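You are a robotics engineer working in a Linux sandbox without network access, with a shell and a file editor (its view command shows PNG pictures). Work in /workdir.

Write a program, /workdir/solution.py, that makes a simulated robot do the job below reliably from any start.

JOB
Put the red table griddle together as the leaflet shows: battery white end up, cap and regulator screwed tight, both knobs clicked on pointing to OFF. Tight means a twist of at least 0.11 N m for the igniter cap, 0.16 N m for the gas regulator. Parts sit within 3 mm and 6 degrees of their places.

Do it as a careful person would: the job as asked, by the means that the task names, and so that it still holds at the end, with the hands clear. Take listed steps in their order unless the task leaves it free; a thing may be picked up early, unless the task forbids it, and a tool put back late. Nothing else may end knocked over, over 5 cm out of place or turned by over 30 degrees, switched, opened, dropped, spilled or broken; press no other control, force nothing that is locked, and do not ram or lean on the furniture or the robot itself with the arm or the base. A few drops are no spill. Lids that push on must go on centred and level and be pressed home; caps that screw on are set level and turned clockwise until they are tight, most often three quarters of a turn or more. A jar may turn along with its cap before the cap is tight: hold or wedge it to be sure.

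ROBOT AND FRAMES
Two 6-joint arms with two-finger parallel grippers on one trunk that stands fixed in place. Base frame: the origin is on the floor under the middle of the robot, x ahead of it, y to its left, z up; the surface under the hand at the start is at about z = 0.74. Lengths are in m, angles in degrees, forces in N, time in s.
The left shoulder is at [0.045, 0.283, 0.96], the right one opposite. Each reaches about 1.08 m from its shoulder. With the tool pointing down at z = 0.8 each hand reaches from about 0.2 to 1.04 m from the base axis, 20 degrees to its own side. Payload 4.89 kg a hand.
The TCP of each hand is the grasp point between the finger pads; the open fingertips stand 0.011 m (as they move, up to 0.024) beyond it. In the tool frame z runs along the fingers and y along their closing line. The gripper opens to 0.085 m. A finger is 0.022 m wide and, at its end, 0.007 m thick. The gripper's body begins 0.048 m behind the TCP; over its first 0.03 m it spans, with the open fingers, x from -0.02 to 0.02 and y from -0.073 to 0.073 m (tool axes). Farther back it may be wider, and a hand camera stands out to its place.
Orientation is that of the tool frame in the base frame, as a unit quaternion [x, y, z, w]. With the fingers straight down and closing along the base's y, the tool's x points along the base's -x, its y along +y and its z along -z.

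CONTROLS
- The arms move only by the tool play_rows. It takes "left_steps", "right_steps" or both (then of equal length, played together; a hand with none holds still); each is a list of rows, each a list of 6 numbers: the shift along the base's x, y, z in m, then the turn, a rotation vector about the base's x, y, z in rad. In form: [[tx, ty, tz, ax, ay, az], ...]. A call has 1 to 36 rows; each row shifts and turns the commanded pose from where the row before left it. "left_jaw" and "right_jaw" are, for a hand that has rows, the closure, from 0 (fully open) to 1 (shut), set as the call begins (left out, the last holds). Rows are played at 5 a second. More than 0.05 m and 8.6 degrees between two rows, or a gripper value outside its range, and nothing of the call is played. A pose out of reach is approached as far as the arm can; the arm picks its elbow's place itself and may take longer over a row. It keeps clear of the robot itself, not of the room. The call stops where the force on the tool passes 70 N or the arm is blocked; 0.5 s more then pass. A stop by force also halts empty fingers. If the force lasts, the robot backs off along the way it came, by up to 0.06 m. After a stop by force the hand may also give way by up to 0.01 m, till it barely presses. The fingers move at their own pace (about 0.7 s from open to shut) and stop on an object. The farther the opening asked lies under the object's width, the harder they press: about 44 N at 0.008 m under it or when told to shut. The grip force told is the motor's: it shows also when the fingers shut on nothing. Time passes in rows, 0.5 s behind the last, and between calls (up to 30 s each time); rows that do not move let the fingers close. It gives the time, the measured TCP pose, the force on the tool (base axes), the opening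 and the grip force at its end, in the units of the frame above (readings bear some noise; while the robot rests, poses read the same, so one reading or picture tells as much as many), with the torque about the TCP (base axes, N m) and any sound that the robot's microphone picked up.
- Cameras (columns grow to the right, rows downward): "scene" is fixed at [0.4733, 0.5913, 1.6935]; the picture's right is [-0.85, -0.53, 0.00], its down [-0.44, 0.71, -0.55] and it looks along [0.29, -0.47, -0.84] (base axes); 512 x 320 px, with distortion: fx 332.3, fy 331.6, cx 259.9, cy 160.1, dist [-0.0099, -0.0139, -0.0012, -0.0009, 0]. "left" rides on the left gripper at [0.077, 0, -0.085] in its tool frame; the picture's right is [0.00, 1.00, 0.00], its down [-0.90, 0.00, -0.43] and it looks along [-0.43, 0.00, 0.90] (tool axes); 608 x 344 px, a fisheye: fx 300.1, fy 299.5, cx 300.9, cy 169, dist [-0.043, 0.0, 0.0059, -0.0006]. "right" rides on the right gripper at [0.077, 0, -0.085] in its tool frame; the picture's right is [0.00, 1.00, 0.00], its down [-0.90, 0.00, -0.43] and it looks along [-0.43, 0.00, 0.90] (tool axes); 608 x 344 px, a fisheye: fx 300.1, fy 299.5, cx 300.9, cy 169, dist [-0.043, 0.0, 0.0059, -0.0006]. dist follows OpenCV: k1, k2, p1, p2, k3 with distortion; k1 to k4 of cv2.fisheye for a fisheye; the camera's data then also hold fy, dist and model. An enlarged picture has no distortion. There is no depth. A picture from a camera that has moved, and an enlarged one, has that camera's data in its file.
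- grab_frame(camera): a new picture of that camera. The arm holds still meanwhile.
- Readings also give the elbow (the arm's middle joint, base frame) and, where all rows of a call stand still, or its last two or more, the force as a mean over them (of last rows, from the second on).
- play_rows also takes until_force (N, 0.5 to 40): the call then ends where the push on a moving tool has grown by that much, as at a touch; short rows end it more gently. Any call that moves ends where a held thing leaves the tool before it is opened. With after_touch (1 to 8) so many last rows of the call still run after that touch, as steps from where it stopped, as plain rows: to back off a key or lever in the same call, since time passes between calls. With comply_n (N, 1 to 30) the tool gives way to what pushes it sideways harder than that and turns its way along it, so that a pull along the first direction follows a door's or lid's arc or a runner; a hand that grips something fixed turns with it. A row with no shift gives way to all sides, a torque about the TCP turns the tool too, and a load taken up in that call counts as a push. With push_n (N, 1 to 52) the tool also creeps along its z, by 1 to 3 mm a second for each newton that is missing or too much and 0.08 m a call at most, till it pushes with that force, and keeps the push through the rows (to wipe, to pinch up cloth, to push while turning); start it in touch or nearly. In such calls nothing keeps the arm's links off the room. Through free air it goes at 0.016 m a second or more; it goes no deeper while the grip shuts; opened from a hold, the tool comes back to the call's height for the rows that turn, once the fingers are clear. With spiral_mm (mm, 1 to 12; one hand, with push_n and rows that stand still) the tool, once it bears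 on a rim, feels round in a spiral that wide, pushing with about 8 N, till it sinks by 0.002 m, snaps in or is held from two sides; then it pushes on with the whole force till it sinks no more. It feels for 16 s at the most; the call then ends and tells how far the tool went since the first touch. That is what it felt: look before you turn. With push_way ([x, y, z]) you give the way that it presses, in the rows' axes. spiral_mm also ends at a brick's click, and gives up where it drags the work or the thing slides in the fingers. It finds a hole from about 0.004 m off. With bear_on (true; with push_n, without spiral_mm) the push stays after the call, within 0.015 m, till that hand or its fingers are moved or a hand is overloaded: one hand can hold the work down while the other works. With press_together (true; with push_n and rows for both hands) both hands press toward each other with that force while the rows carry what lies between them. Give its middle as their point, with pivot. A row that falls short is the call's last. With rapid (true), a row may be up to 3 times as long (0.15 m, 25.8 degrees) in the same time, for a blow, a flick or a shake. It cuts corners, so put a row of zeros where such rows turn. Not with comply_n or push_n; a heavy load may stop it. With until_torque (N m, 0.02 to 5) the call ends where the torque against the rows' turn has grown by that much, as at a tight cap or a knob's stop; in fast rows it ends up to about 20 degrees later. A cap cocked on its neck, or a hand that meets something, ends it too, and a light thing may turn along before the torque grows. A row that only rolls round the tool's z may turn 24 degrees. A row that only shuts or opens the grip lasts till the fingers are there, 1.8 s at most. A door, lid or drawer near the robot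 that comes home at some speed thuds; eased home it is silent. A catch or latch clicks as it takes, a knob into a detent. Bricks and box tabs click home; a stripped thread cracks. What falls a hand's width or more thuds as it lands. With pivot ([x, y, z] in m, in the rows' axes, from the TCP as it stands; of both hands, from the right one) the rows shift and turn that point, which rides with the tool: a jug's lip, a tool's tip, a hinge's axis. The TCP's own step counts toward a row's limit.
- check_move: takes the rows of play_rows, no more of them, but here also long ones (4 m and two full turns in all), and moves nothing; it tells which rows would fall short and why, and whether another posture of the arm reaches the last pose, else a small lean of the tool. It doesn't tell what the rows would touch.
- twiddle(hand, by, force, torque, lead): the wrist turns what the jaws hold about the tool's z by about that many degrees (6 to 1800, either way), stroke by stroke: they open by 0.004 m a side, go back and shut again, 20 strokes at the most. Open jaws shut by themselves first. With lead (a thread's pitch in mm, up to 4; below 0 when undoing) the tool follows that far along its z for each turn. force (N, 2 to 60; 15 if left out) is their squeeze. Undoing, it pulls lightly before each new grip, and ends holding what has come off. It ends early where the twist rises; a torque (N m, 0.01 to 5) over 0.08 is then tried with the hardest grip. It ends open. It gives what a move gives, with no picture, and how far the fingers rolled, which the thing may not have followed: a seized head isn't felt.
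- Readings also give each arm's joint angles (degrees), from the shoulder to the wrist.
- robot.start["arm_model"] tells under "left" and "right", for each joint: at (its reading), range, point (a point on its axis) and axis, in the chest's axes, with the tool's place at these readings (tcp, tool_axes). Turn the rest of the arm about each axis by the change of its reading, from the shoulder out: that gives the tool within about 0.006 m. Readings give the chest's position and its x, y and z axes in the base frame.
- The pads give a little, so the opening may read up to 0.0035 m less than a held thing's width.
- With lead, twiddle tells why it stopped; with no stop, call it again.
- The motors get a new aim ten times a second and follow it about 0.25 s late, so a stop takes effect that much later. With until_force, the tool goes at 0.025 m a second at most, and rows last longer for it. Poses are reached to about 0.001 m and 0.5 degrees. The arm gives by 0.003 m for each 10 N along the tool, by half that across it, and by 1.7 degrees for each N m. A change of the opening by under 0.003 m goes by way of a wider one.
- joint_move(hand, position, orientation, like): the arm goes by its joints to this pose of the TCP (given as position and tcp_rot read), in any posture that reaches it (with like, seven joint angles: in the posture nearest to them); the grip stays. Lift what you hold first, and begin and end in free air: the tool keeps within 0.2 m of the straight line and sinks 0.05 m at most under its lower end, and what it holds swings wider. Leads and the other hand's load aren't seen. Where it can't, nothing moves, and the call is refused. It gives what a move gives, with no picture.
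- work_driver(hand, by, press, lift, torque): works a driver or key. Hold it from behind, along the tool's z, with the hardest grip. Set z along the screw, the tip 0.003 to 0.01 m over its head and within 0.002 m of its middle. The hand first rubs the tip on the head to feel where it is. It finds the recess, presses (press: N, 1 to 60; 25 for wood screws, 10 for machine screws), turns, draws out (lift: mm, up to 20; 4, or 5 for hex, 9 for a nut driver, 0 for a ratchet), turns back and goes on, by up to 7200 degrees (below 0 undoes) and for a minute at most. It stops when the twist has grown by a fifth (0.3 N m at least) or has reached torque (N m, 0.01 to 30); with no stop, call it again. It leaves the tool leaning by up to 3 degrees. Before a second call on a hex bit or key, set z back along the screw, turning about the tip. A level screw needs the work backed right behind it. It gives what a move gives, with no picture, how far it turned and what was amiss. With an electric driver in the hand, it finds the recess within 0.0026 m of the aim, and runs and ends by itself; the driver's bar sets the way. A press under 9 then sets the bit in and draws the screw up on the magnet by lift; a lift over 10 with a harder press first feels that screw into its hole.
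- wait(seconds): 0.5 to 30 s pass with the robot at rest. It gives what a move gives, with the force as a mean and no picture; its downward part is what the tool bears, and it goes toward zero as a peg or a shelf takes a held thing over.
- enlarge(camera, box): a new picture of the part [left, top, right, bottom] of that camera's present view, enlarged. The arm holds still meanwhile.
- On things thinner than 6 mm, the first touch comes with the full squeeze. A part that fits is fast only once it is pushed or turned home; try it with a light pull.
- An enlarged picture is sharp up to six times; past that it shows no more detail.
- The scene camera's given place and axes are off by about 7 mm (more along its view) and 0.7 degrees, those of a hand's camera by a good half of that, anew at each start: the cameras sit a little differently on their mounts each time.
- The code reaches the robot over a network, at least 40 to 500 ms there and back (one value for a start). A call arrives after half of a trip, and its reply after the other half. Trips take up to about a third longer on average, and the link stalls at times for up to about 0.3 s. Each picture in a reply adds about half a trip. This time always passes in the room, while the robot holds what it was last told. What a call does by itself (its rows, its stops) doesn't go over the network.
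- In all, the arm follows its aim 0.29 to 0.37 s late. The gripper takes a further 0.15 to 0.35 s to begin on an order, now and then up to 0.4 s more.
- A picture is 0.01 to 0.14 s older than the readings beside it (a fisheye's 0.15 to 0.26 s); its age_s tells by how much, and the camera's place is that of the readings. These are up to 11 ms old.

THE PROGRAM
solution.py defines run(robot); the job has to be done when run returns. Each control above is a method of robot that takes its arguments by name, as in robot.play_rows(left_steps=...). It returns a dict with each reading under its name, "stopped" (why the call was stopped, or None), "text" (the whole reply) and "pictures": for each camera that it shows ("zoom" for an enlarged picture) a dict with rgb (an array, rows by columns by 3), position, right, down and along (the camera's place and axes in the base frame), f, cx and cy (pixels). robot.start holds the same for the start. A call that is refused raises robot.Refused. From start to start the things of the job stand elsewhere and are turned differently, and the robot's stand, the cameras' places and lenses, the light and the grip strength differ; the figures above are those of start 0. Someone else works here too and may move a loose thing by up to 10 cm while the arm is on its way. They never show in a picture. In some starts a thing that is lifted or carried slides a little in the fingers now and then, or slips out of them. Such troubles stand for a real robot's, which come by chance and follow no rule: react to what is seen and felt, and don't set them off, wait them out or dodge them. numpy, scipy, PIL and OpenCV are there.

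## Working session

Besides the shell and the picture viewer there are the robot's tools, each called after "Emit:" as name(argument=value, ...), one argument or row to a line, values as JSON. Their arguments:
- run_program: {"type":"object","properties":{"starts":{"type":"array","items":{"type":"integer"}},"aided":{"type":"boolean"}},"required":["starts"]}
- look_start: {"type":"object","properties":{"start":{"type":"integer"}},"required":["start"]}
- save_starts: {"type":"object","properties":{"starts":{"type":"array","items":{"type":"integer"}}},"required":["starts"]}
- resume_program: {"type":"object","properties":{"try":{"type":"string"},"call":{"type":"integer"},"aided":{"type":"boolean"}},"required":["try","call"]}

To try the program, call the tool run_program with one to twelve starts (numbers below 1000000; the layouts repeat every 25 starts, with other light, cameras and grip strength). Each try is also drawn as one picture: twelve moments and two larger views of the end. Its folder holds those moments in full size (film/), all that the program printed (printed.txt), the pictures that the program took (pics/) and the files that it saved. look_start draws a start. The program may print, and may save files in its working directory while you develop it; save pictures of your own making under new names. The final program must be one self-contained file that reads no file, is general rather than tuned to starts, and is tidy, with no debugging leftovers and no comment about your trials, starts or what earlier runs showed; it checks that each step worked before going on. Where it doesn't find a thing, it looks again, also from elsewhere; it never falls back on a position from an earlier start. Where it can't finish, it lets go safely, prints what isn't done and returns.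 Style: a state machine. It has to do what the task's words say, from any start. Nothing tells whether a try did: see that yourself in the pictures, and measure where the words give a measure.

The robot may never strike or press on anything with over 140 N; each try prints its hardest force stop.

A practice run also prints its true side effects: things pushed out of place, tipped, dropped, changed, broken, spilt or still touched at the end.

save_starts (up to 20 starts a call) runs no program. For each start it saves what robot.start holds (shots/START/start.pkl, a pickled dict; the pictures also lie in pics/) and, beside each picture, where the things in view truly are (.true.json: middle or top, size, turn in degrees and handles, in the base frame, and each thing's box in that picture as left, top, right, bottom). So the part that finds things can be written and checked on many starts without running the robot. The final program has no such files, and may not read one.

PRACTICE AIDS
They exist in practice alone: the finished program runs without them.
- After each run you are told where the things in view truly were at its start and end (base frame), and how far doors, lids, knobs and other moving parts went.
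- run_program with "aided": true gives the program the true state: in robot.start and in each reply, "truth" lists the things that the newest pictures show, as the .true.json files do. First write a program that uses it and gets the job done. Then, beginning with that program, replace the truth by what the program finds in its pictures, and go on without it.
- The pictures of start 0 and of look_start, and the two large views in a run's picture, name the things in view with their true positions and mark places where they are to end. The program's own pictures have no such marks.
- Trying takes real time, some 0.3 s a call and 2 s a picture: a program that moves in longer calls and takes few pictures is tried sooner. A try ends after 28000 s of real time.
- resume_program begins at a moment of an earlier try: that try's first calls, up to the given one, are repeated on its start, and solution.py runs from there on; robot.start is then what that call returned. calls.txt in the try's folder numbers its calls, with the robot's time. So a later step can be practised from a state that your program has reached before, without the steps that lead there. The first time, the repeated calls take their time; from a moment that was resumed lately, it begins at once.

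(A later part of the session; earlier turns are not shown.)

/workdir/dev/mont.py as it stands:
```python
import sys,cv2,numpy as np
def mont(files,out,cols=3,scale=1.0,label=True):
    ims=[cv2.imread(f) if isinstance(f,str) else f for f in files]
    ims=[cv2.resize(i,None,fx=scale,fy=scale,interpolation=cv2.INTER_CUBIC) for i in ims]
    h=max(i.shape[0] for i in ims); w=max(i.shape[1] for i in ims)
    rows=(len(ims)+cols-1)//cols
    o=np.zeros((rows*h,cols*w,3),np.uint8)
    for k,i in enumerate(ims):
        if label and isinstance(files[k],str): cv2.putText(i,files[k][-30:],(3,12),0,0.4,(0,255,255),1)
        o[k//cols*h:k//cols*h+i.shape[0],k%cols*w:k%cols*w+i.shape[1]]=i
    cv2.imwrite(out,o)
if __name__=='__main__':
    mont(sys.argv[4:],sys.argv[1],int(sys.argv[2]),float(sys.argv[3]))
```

View /workdir/dev/m.png

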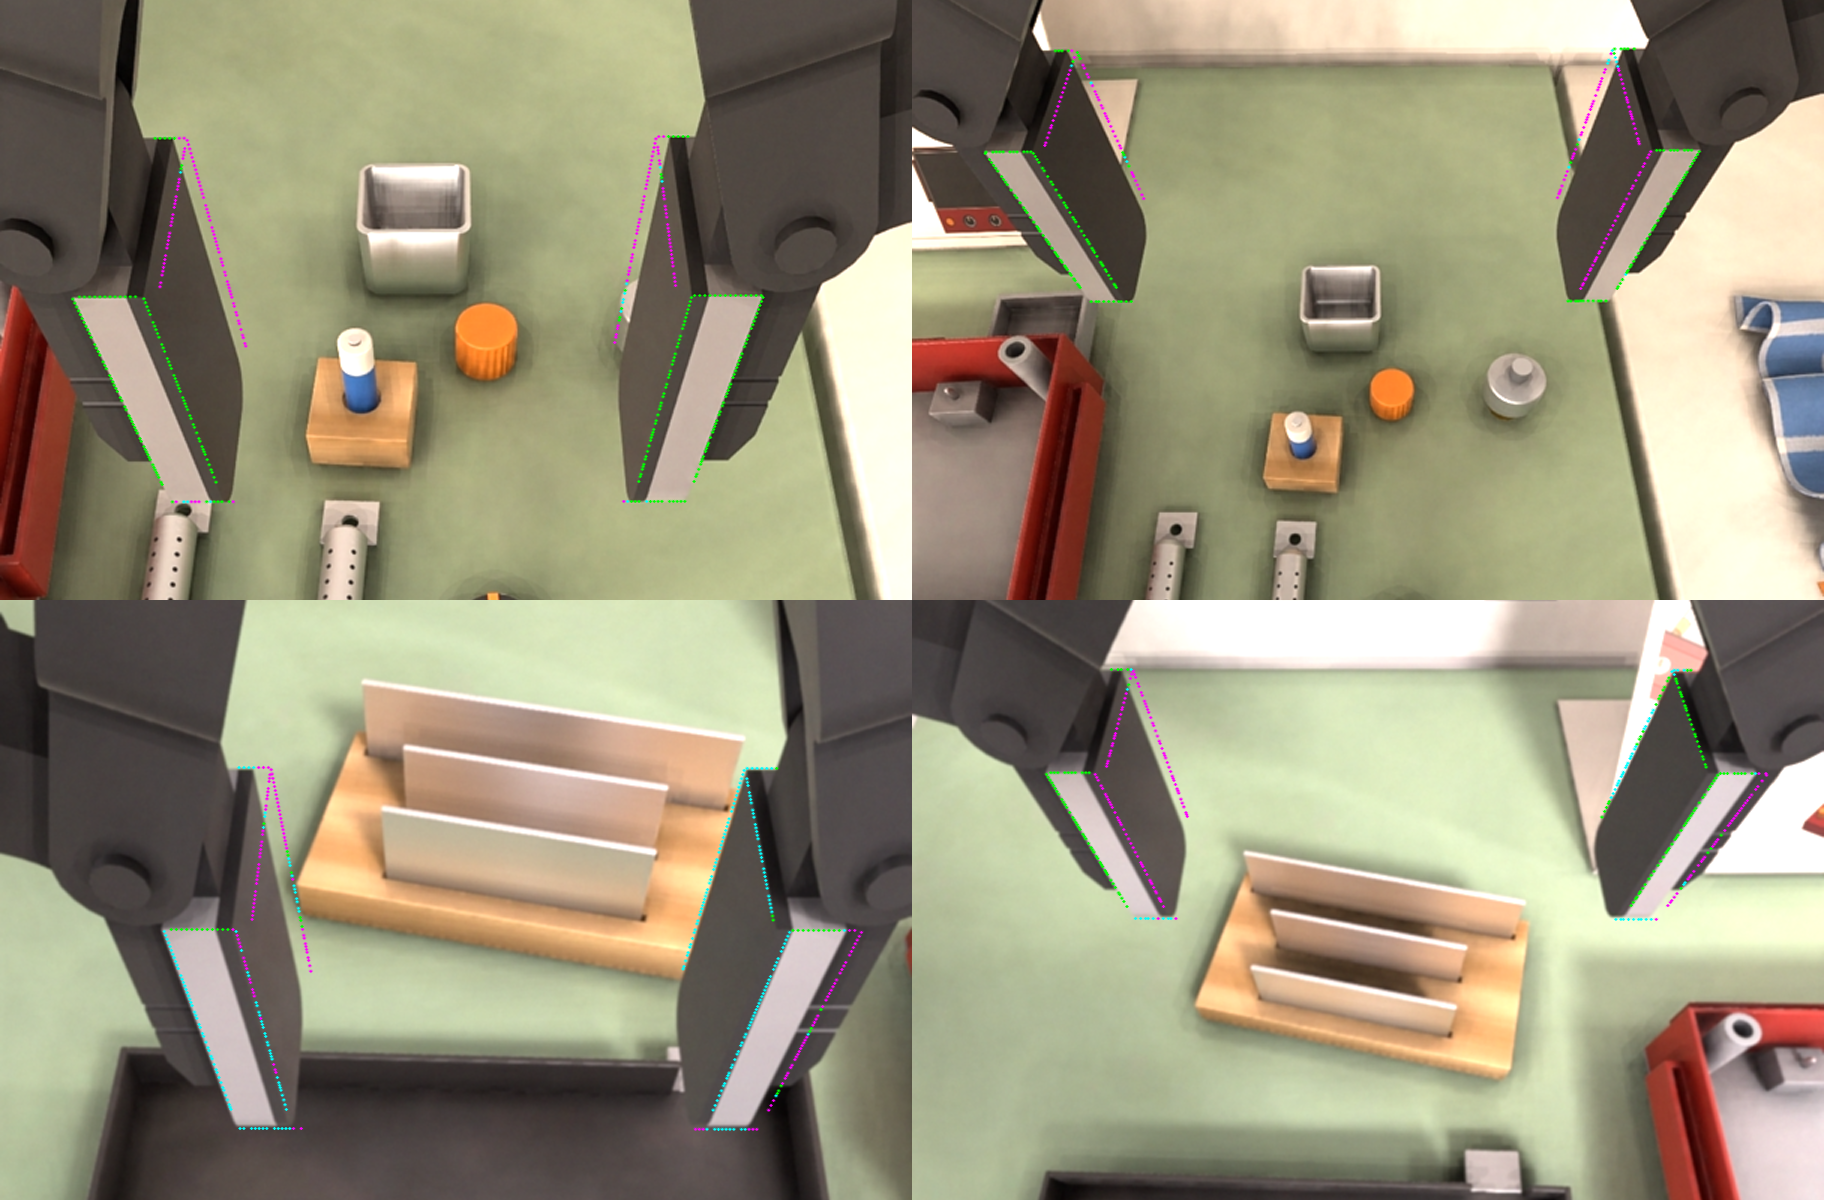

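```bash
cd /workdir && ls -la . dev dev/src
```

```text
.:
total 44
drwxr-xr-x  7 agent agent 4096 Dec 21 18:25 .
drwxr-xr-x 22 root  root  4096 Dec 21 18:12 ..
drwxr-xr-x  3 agent agent 4096 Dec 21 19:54 dev
drwxr-xr-x  2 agent agent 4096 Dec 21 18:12 pics
drwxr-xr-x 24 agent agent 4096 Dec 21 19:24 runs
drwxr-xr-x 14 agent agent 4096 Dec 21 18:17 shots
-rw-r--r--  1 agent agent 8480 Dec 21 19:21 solution.py
drwxr-xr-x  3 agent agent 4096 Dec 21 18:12 start0

dev:
total 24956
drwxr-xr-x 3 agent agent    4096 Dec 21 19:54 .
drwxr-xr-x 7 agent agent    4096 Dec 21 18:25 ..
-rw-r--r-- 1 agent agent   10533 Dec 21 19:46 ba.pkl
-rw-r--r-- 1 agent agent    5702 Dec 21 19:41 ba.py
-rw-r--r-- 1 agent agent   10533 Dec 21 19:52 ba2.pkl
-rw-r--r-- 1 agent agent    1358 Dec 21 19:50 ba2.py
-rw-r--r-- 1 agent agent    4346 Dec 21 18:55 base.py
-rw-r--r-- 1 agent agent    1831 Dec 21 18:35 body.json
-rw-r--r-- 1 agent agent 2001777 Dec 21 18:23 body.png
-rw-r--r-- 1 agent agent    2311 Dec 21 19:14 chk.py
-rw-r--r-- 1 agent agent     279 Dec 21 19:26 d12.py
-rw-r--r-- 1 agent agent    2463 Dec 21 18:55 exp.py
-rw-r--r-- 1 agent agent     929 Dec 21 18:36 fit2.py
-rw-r--r-- 1 agent agent    3653 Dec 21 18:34 fitbody.py
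-rw-r--r-- 1 agent agent    4950 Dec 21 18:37 fitparts.py
-rw-r--r-- 1 agent agent    6469 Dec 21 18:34 geo.py
-rw-r--r-- 1 agent agent 2815832 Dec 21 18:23 leaf.png
-rw-r--r-- 1 agent agent    1132 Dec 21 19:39 lib.py
-rw-r--r-- 1 agent agent 2329298 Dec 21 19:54 m.png
-rw-r--r-- 1 agent agent 3084542 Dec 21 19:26 m2.png
-rw-r--r-- 1 agent agent     703 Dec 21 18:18 mont.py
-rw-r--r-- 1 agent agent     238 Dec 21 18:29 mr.py
-rw-r--r-- 1 agent agent    1624 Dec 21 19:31 mv.py
-rw-r--r-- 1 agent agent     532 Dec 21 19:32 mv_0.json
-rw-r--r-- 1 agent agent     534 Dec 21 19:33 mv_1.json
-rw-r--r-- 1 agent agent     526 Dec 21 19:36 mv_10.json
-rw-r--r-- 1 agent agent     529 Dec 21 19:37 mv_11.json
-rw-r--r-- 1 agent agent     525 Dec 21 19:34 mv_2.json
-rw-r--r-- 1 agent agent     531 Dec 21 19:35 mv_3.json
-rw-r--r-- 1 agent agent     529 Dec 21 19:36 mv_4.json
-rw-r--r-- 1 agent agent     527 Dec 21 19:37 mv_5.json
-rw-r--r-- 1 agent agent     533 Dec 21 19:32 mv_6.json
-rw-r--r-- 1 agent agent     525 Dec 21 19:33 mv_7.json
-rw-r--r-- 1 agent agent     526 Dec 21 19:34 mv_8.json
-rw-r--r-- 1 agent agent     530 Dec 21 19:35 mv_9.json
-rw-r--r-- 1 agent agent    2295 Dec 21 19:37 mv_a.txt
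-rw-r--r-- 1 agent agent    2307 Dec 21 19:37 mv_b.txt
-rw-r--r-- 1 agent agent  981248 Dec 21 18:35 o_bodyL_0.png
-rw-r--r-- 1 agent agent 1007426 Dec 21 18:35 o_bodyL_1.png
-rw-r--r-- 1 agent agent  980939 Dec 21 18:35 o_bodyL_2.png
-rw-r--r-- 1 agent agent  991168 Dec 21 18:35 o_bodyL_3.png
-rw-r--r-- 1 agent agent  828236 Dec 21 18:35 o_bodyL_5.png
-rw-r--r-- 1 agent agent  856858 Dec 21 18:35 o_bodyL_6.png
-rw-r--r-- 1 agent agent  742770 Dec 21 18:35 o_bodyL_7.png
-rw-r--r-- 1 agent agent  899488 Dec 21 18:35 o_bodyL_8.png
-rw-r--r-- 1 agent agent  824552 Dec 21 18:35 o_bodyL_9.png
-rw-r--r-- 1 agent agent 1028718 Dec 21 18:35 o_bodyR_0.png
-rw-r--r-- 1 agent agent 1148840 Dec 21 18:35 o_bodyR_1.png
-rw-r--r-- 1 agent agent 1068312 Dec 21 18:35 o_bodyR_2.png
-rw-r--r-- 1 agent agent 1116425 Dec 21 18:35 o_bodyR_3.png
-rw-r--r-- 1 agent agent  827154 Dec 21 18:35 o_bodyR_5.png
-rw-r--r-- 1 agent agent  934862 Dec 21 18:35 o_bodyR_6.png
-rw-r--r-- 1 agent agent  861412 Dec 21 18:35 o_bodyR_8.png
drwxr-xr-x 2 agent agent    4096 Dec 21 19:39 src
-rw-r--r-- 1 agent agent    1175 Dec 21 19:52 t1.py
-rw-r--r-- 1 agent agent     454 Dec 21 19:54 t2.py
-rw-r--r-- 1 agent agent    3205 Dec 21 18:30 tri.py

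dev/src:
total 32
drwxr-xr-x 2 agent agent 4096 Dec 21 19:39 .
drwxr-xr-x 3 agent agent 4096 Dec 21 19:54 ..
-rw-r--r-- 1 agent agent 7262 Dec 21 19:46 a_geometry.py
-rw-r--r-- 1 agent agent 5056 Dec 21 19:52 b_shapes.py
-rw-r--r-- 1 agent agent 7246 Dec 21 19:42 c_vision.py
```

```bash
cd /workdir && cat dev/src/a_geometry.py dev/src/b_shapes.py dev/src/c_vision.py dev/lib.py
```

```text
import itertools

import cv2
import numpy as np

inv = np.linalg.inv
norm = np.linalg.norm


# ---------------------------------------------------------------- poses
# A pose is a 4 x 4 matrix. Lengths are in mm and angles in degrees throughout.

def motion(v):
    """The pose for a shift v[:3] and a rotation vector v[3:]."""
    pose = np.eye(4)
    pose[:3, :3] = cv2.Rodrigues(np.radians(np.array(v[3:], float)))[0]
    pose[:3, 3] = v[:3]
    return pose


def shift(x=0, y=0, z=0):
    return motion([x, y, z, 0, 0, 0])


def turn(x=0, y=0, z=0):
    return motion([0, 0, 0, x, y, z])


def rotvec(pose):
    return np.degrees(cv2.Rodrigues(np.ascontiguousarray(pose[:3, :3]))[0].ravel())


def moved(pose, points):
    return np.asarray(points, float) @ pose[:3, :3].T + pose[:3, 3]


def about(point, v):
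    """The motion v taken about a point."""
    return shift(*point) @ motion(v) @ shift(*-np.asarray(point, float))


def unit(v):
    return v / (norm(v, axis=-1, keepdims=True) + 1e-12)


def angle(a, b):
    return float(np.degrees(np.arccos(np.clip(unit(a) @ unit(b), -1, 1))))


def grid(*axes):
    return np.array(list(itertools.product(*axes)), float)


def steps(reach, step):
    return np.arange(-reach, reach + step / 2, step)


# ---------------------------------------------------------------- solids

TABLE, GREY, DARK, RED, ORANGE, BRASS, WOOD, BLUE = range(8)


class Solid:
    """A convex solid between two polygons, maybe with a bore that is open at the top."""

    def __init__(self, low, high, colour, smooth=False, creases=(True, True), bore=None):
        self.low, self.high, self.colour = low, high, colour
        self.smooth, self.creases, self.bore = smooth, creases, bore
        around = np.roll(low, -1, 0) - low
        self.sides = unit(np.cross(around, high - low))
        self.up = unit(np.cross(around[0], around[1]))
        self.normals = np.vstack([self.sides, -self.up, self.up])
        self.levels = (self.normals * np.vstack([low, low[0], high[0]])).sum(1)
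        corners = np.vstack([low, high])
        self.centre = corners.mean(0)
        self.radius = norm(corners - self.centre, axis=1).max()

    def edges(self, inside=False):
        """Each edge as its ends, the normals of its two faces, and whether it is a crease."""
        sides = -self.sides if inside else self.sides
        for i, side in enumerate(sides):
            yield self.low[i - 1], self.low[i], sides[i - 1], self.up if inside else -self.up, self.creases[0]
            yield self.high[i - 1], self.high[i], sides[i - 1], self.up, self.creases[1]
            yield self.low[i], self.high[i], sides[i - 1], side, not self.smooth
        if self.bore:
            yield from self.bore.edges(True)

    def span(self, eye, rays, margin, faces=None):
        rate = rays @ self.normals[:faces].T + 1e-12
        reach = (self.levels[:faces] - margin - self.normals[:faces] @ eye) / rate
        return np.where(rate < 0, reach, 0).max(1), np.where(rate > 0, reach, np.inf).min(1)

    def hit(self, eye, rays, margin):
        """How far each ray goes till it meets the solid, shrunk by margin."""
        enter, leave = self.span(eye, rays, margin)
        if self.bore:
            first, last = self.bore.span(eye, rays, -margin, -1)
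            enter = np.where((first <= enter) & (enter <= last), last, enter)
        return np.where(enter < leave, enter, np.inf)

    def distance(self, points):
        gap = (points @ self.normals.T - self.levels).max(1)
        if self.bore:
            gap = np.maximum(gap, -(points @ self.bore.normals[:-1].T - self.bore.levels[:-1]).max(1))
        return gap


def box(x, y, z, colour=GREY, taper=0.0, **more):
    """A box over three ranges; its foot is narrower by taper on each side."""
    (x0, x1), (y0, y1) = sorted(x), sorted(y)
    rings = [np.array([[x0 + d, y0 + d, h], [x1 - d, y0 + d, h], [x1 - d, y1 - d, h], [x0 + d, y1 - d, h]], float)
             for d, h in ((taper, z[0]), (0, z[1]))]
    return Solid(*rings, colour, **more)


def rod(at, radius, z, colour=GREY, facets=32, frame=np.eye(4), **more):
    """A cylinder, or with two radii a cone, along the z of frame."""
    a = np.linspace(0, 2 * np.pi, facets, endpoint=False)
    rings = [moved(frame, np.c_[at[0] + r * np.cos(a), at[1] + r * np.sin(a), np.full(facets, h)])
             for r, h in zip(np.broadcast_to(radius, 2), z)]
    return Solid(*rings, colour, smooth=facets > 8, **more)


class Shape:
    """Solids that move as one, with points along their edges."""

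    def __init__(self, solids, spacing=2.0, edges=()):
        self.solids = solids
        rows = []
        for a, b, left, right, crease in itertools.chain(edges, *(solid.edges() for solid in solids)):
            count = int(np.ceil(norm(b - a) / spacing))
            along = (np.arange(count)[:, None] + 0.5) / count
            rows.append(np.c_[a + along * (b - a), np.tile(np.r_[unit(b - a), left, right, crease], (count, 1))])
        self.points, self.tangents, self.left, self.right, crease = np.split(np.vstack(rows), [3, 6, 9, 12], 1)
        self.crease = crease[:, 0] > 0
        self.centre = (self.points.min(0) + self.points.max(0)) / 2
        self.radius = norm(self.points - self.centre, axis=1).max()
        self.hull = self.points[np.unique(np.round(self.points / 3), axis=0, return_index=True)[1]]

    def cast(self, pose, eye, rays, margin=0.0):
        """The length and the colour of each ray's first hit."""
        eye, rays = moved(inv(pose), eye), rays @ pose[:3, :3]
        depth, colour = np.full(len(rays), np.inf), np.full(len(rays), TABLE)
        for solid in self.solids:
            to = solid.centre - eye
            near = np.flatnonzero(to @ to - (rays @ to) ** 2 < (solid.radius + 3) ** 2)
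            if len(near):
                hit = solid.hit(eye, rays[near], margin)
                closer = hit < depth[near]
                depth[near[closer]], colour[near[closer]] = hit[closer], solid.colour
        return depth, colour

    def outline(self, pose, eye):
        """The edge points that can be seen from the eye, as indices."""
        to = moved(inv(pose), eye) - self.points
        left, right = (to * self.left).sum(1) > 0, (to * self.right).sum(1) > 0
        index = np.flatnonzero((left != right) | (left & self.crease))
        rays = moved(pose, self.points[index]) - eye
        return index[self.cast(pose, eye, unit(rays), 0.2)[0] > norm(rays, axis=1)]

    def distance(self, pose, points, within=30.0):
        """The least gap between the points and the shape, as far as it is under within."""
        points = moved(inv(pose), points)
        points = points[norm(points - self.centre, axis=1) < self.radius + within]
        for solid in self.solids:
            near = points[norm(points - solid.centre, axis=1) < solid.radius + max(within, 0)]
            if len(near):
                within = min(within, solid.distance(near).min())
        return within


def clearance(a, pose_a, b, pose_b, within=30.0):
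    if norm(moved(pose_a, a.centre) - moved(pose_b, b.centre)) > a.radius + b.radius + within:
        return within
    within = b.distance(pose_b, moved(pose_a, a.hull), within)
    return a.distance(pose_a, moved(pose_b, b.hull), within)


# ---------------------------------------------------------------- the things
# Each frame lies at the middle of the thing's foot. The body's x points to its back, its y to its left.

def body_shape():
    solids = [
        box((-90, 90), (-140, 140), (12, 70), RED, bore=box((-87, 87), (-137, 137), (15, 70))),
        box((-87, 87), (-137, 137), (14, 16)),
        box((-170, -90), (-140, 140), (12, 46), RED),
        box((90, 101), (-67, 123), (31, 56), RED, bore=box((93, 98), (-64, 120), (34, 56))),
        box((90, 146), (-131, -73), (12, 38), bore=box((93, 143), (-128, -76), (15, 38))),
        rod((-133, 110), 10, (46, 58), DARK, bore=rod((-133, 110), 8, (46, 58))),
        rod((-133, -110), 11, (46, 50), BRASS, facets=6),
        rod((-133, -110), 5, (50, 61), BRASS, facets=16)]
    for side in (1, -1):
        solids += [
            box((-65, 65), (140 * side, 151 * side), (31, 56), RED,
                bore=box((-62, 62), (143 * side, 148 * side), (34, 56))),
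            rod((-133, 42.5 * side), 19, (46, 48)),
            rod((-133, 42.5 * side), 3, (48, 60), BRASS, facets=12)]
        for end, pin in ((-1, 4), (1, 2.5)):
            post, block = (72 * end, 122 * side), (72 * end, 60 * side)
            solids += [
                rod(post, 9, (16, 82), bore=rod(post, 5, (66, 82))),
                box((61 * end, 83 * end), (46 * side, 74 * side), (16, 34)),
                rod(block, (pin, pin - 1), (34, 43), facets=12)]
    return Shape(solids, 3)


def guard_shape(length):
    return Shape([box((-1.5, 1.5), (-length / 2, length / 2), (0, 52))])


def plate_shape():
    solids = [
        box((-90, 90), (-138, 138), (12, 17), DARK, creases=(True, False)),
        box((-90, -87), (-138, 138), (12, 23), DARK),
        box((87, 90), (-87, 138), (12, 38), DARK),
        box((87, 90), (-138, -117), (12, 38), DARK),
        box((89, 112), (-117, -87), (14, 17))]
    for side in (1, -1):
        solids.append(box((-90, 90), (135 * side, 138 * side), (12, 38), DARK))
        solids += [rod((72 * end, 122 * side), 4, (0, 12), DARK, facets=12) for end in (1, -1)]
    return Shape(solids, 3)


ALONG_X = shift(z=9) @ turn(y=90)
BODY = body_shape()
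BURNER = Shape([
    rod((0, 0), 9, (-36, 62), frame=ALONG_X),
    rod((0, 0), 9, (-62, -36), BRASS, frame=ALONG_X),
    box((-83, -61), (-12, 12), (0, 3), bore=rod((-72, 0), 5, (0, 3))),
    box((61, 83), (-12, 12), (0, 3), bore=rod((72, 0), 3.5, (0, 3)))])
BATTERY = Shape([rod((0, 0), 7, (0, 35.5), BLUE), rod((0, 0), 7, (35.5, 48.5)), rod((0, 0), 2.6, (48.5, 50))])
HOLDER = Shape([box((-22, 22), (-22, 22), (0, 20), WOOD, bore=rod((0, 0), 8.4, (6, 20)))])
CAP = Shape([rod((0, 0), 14, (0, 20), ORANGE, bore=None)])
REGULATOR = Shape([
    rod((0, 0), 11.5, (0, 17), BRASS),
    rod((0, 0), 18, (17, 36)),
    rod((0, 0), (18, 6), (36, 39), creases=(False, False)),
    rod((0, 0), 6, (39, 50))])
KNOB = Shape([
    rod((0, 0), 18, (0, 14), DARK, creases=(True, False)),
    rod((0, 0), (18, 15), (14, 20), DARK, creases=(False, True)),
    box((1, 15.5), (-2, 2), (19.5, 20.5), ORANGE)])
CUP = Shape([box((-23, 23), (-26, 26), (0, 40), taper=2.7,
                 bore=box((-20.4, 20.4), (-23.4, 23.4), (2.6, 40), taper=2.5))])
BLOCK = Shape([box((-55, 55), (-100, 100), (0, 20), WOOD)], 3)
SHORT_GUARD, LONG_GUARD = guard_shape(120), guard_shape(180)
PLATE = plate_shape()


# ---------------------------------------------------------------- the hand

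CAMERA = shift(77, 0, -85) @ turn(y=-25.5) @ turn(z=90)


def fingertip(opening):
    """How far the fingertips stand beyond the TCP."""
    return 24 - 57.15 + np.sqrt(57.15 ** 2 - (opening / 2 - 5.6) ** 2) + opening / 200


def pads_shape(opening):
    """The sharp edges of the two pads, as the hand's camera sees them."""
    end, facing, edges = fingertip(opening) - 3.84, np.array([1.0, 0, -1]), []
    top, low = end - 34, end - 3.5
    for side in (1, -1):
        face, inner, outer = (side * (opening / 2 + y) for y in (-1.41, 0, 6.66))
        for a, b in (((11, inner, top), (11, inner, low)), ((11, outer, top), (11, outer, low)),
                     ((11, inner, top), (11, outer, top)), ((11, face, end), (11, outer, end)),
                     ((-10.81, face, top), (-10.81, face, low)), ((10, face, top), (-10, face, top)),
                     ((-10.81, face, top), (-10.81, face + 3.5 * side, top))):
            edges.append((np.array(a), np.array(b), facing, facing, True))
    return Shape([], 0.5, edges)


def hand_shape(opening):
    tip, half = fingertip(opening), opening / 2
    solids = [
        box((-20, 20), (-half - 31, half + 31), (-78, -48)),
        rod((0, 0), 40, (-200, -78), facets=8),
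        box((30, 100), (-22, 22), (-125, -90))]
    for side in (1, -1):
        solids += [
            box((-11, 11), (side * half, side * (half + 7.5)), (tip - 38, tip)),
            box((-8, 8), (side * (half + 7.5), side * (half + 14)), (tip - 38, tip - 7)),
            box((-19.5, 19.5), (side * (half + 5), side * (half + 23)), (-48, tip - 37))]
    return Shape(solids, 4)


# ---------------------------------------------------------------- pictures

class View:
    """A picture from a hand's camera; mount is that camera's pose on the tool."""

    def __init__(self, picture, mount, hiders=()):
        given = np.eye(4)
        u, _, vt = np.linalg.svd(np.c_[picture['right'], picture['down'], picture['along']])
        given[:3, :3], given[:3, 3] = u @ vt, np.array(picture['position']) * 1000
        self.tool = given @ inv(CAMERA)
        self.camera = self.tool @ mount
        self.eye = self.camera[:3, 3]
        self.focal = np.array([picture['f'], picture.get('fy', picture['f'])])
        self.middle = np.array([picture['cx'], picture['cy']])
        self.fisheye = picture['dist'] if picture.get('model') == 'fisheye' else None
        self.hiders = list(hiders)
        self.rgb = cv2.GaussianBlur(picture['rgb'].astype(np.float32), (0, 0), 0.6)
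        self.size = np.array(self.rgb.shape[1::-1])
        self.contrast = np.sqrt(self.rgb + 4) @ np.float32([[6, 22, 11], [6, -22, 11], [6, 0, -22]])

    def bend(self, theta):
        return np.polyval(np.r_[self.fisheye[::-1], 1], theta ** 2)

    def project(self, points):
        local = moved(inv(self.camera), points)
        if self.fisheye is None:
            return self.middle + self.focal * local[..., :2] / np.maximum(local[..., 2:], 1)
        theta = np.arctan2(norm(local[..., :2], axis=-1, keepdims=True), local[..., 2:])
        return self.middle + self.focal * unit(local[..., :2]) * theta * self.bend(theta)

    def rays(self, pixels):
        flat = (pixels - self.middle) / self.focal
        theta = radius = norm(flat, axis=1, keepdims=True)
        if self.fisheye is None:
            theta = np.arctan(radius)
        else:
            for _ in range(5):
                theta = radius / self.bend(theta)
        return np.c_[unit(flat) * np.sin(theta), np.cos(theta)] @ self.camera[:3, :3].T

    def sees(self, points):
        """Which points lie in the picture with nothing known in front of them."""
        pixels, rays = self.project(points), points - self.eye
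        seen = ((pixels > 4) & (pixels < self.size - 5)).all(1) & (unit(rays) @ self.camera[:3, 2] > 0.55)
        for shape, pose, margin in self.hiders:
            seen &= shape.cast(pose, self.eye, unit(rays), -margin)[0] > norm(rays, axis=1) - 2 * margin
        return seen

    @staticmethod
    def sample(image, pixels):
        lots = np.array_split(np.clip(pixels, -10, 2000).astype(np.float32), len(pixels) // 30000 + 1)
        return np.concatenate([cv2.remap(image, lot, None, cv2.INTER_LINEAR, borderMode=cv2.BORDER_REPLICATE)
                               for lot in lots])

    def edge_points(self, shape, pose):
        """The shape's edge points in view: their places, their pixels and the edges' normals there."""
        index = shape.outline(pose, self.eye)
        points, tangents = moved(pose, shape.points[index]), shape.tangents[index] @ pose[:3, :3].T
        pixels = self.project(points)
        keep = np.flatnonzero(self.sees(points) & (np.abs((unit(points - self.eye) * tangents).sum(1)) < 0.96))
        keep = keep[np.unique(np.round(pixels[keep] / 3) @ [1, 1000], return_index=True)[1]]
        along = unit(self.project(points[keep] + 0.1 * tangents[keep]) - pixels[keep])
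        return points[keep], pixels[keep], along[:, ::-1] * [1, -1]

    def edge_profiles(self, pixels, normals, reach):
        """The strength of an edge at each half pixel along the normals, up to reach either way."""
        line = pixels[:, None] + steps(reach + 3, 0.5)[:, None] * normals[:, None]
        beside = 1.3 * (normals[:, ::-1] * [1, -1])[:, None]
        profile = sum(self.sample(self.contrast, line + k * beside) for k in (-1, 0, 1)) / 3
        slope = cv2.filter2D(profile, -1, np.float32([[-0.06, -0.22, -0.38, 0, 0.38, 0.22, 0.06]]))
        return norm(slope, axis=2)[:, 6:-6]

    def nearest_edges(self, pixels, normals, reach):
        """The offset and the strength of the edge that best fits each point."""
        strength, offsets = self.edge_profiles(pixels, normals, reach + 0.5), steps(reach, 0.5)
        before, here, after = strength[:, :-2], strength[:, 1:-1], strength[:, 2:]
        merit = ((here >= before) & (here > after)) * np.sqrt(here) * np.exp(-(offsets / reach) ** 2)
        best = np.arange(len(pixels)), merit.argmax(1)
        curve = np.minimum(before[best] - 2 * here[best] + after[best], -1e-6)
        return offsets[best[1]] + 0.25 * (before[best] - after[best]) / curve, here[best] * (merit[best] > 0)


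def fit(shape, pose, views, spread, reaches=(8, 5, 3, 2, 2), prior=None):
    """Draws a pose onto the edges in the views. spread is how far it may be off (base axes, about its middle).

    Gives the pose and the share of the shape's edge points that then lie on an edge.
    """
    prior = pose if prior is None else prior
    spread, support = np.array(spread, float), 0.0
    for reach in reaches:
        middle, rows, misses, weights = moved(pose, shape.centre), [], [], []
        for view in views:
            points, pixels, normals = view.edge_points(shape, pose)
            if len(points) >= 8:
                offset, strength = view.nearest_edges(pixels, normals, reach)
                nudged = [view.project(moved(about(middle, 0.01 * axis), points)) for axis in np.eye(6)]
                rows.append(((np.array(nudged) - pixels) * normals).sum(2).T / 0.01)
                misses.append(offset)
                weights.append(np.clip(strength / 8 - 0.2, 0, 1))
        if not rows:
            return pose, 0.0
        rows, misses, weights = np.vstack(rows), np.concatenate(misses), np.concatenate(weights)
        back = np.r_[moved(prior, shape.centre) - middle, rotvec(prior @ inv(pose))]
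        step = np.zeros(6)
        for scale in reach * np.array([1, 0.6, 0.4, 0.3, 0.3]):
            trust = weights / (1 + ((misses - rows @ step) / scale) ** 2) ** 2 / (4 * reach)
            step = np.linalg.solve(rows.T @ (rows * trust[:, None]) + np.diag(spread ** -2),
                                   rows.T @ (trust * misses) + back / spread ** 2)
        pose = about(middle, step) @ pose
        support = float(np.mean((np.abs(misses - rows @ step) < 1.2) & (weights > 0.1)))
    return pose, support


def best_edges(shape, pose, view, motions, blur=2.0):
    """Of the motions (base axes, about the shape's middle), takes the one that lays most edges on edges."""
    points, pixels, normals = view.edge_points(shape, pose)
    if len(points) < 8:
        return pose
    every = len(points) // 300 + 1
    points, normals, middle = points[::every], normals[::every], moved(pose, shape.centre)
    smooth = cv2.GaussianBlur(view.contrast, (0, 0), blur)
    slopes = [cv2.Sobel(smooth, -1, *axis) * blur / 8 for axis in ((1, 0), (0, 1))]
    tensor = np.dstack([(slopes[i] * slopes[j]).sum(2) for i, j in ((0, 0), (0, 1), (1, 1))])
    found = view.sample(tensor, view.project(np.array([moved(about(middle, m), points) for m in motions])))
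    across = (found * np.c_[normals[:, 0] ** 2, 2 * normals.prod(1), normals[:, 1] ** 2]).sum(2)
    return about(middle, motions[(across / (found[..., 0] + found[..., 2] + 60)).mean(1).argmax()]) @ pose
import glob,pickle,json,time
from mont import mont
for _f in sorted(glob.glob('/workdir/dev/src/[a-h]_*.py')): exec(compile(open(_f).read(),_f,'exec'))
def data(s): return pickle.load(open(f'/workdir/runs/012_start{s}/data.pkl','rb'))
def get(s,name,h): return [d for d in data(s) if d['name']==name and d['hand']==h][0]
def draw(view,items,S=1.5,gain=1.4,sees=True):
    im=cv2.resize(np.clip(view.rgb[...,::-1]*gain,0,255).astype(np.uint8),None,fx=S,fy=S,interpolation=cv2.INTER_CUBIC)
    for shape,pose in items:
        if sees:
            P,uv,n=view.edge_points(shape,pose)
            if not len(P): continue
            o,g=view.nearest_edges(uv,n,2)
        else:
            uv=view.project(moved(pose,shape.points[shape.outline(pose,view.eye)])); o=g=np.zeros(len(uv))
        for u,oo,gg in zip(uv,o,g):
            if np.abs(u).max()<2000: cv2.circle(im,tuple((((u+.5)*S-.5)*16).astype(int)),14,(255,0,255) if gg<2.4 else (0,255,0) if abs(oo)<1 else (255,255,0),-1,cv2.LINE_AA,4)
    return im[::-1,::-1].copy()
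def vec(T): return np.round(np.r_[T[:3,3],rotvec(T)],2)
np.set_printoptions(suppress=True,linewidth=200)
```

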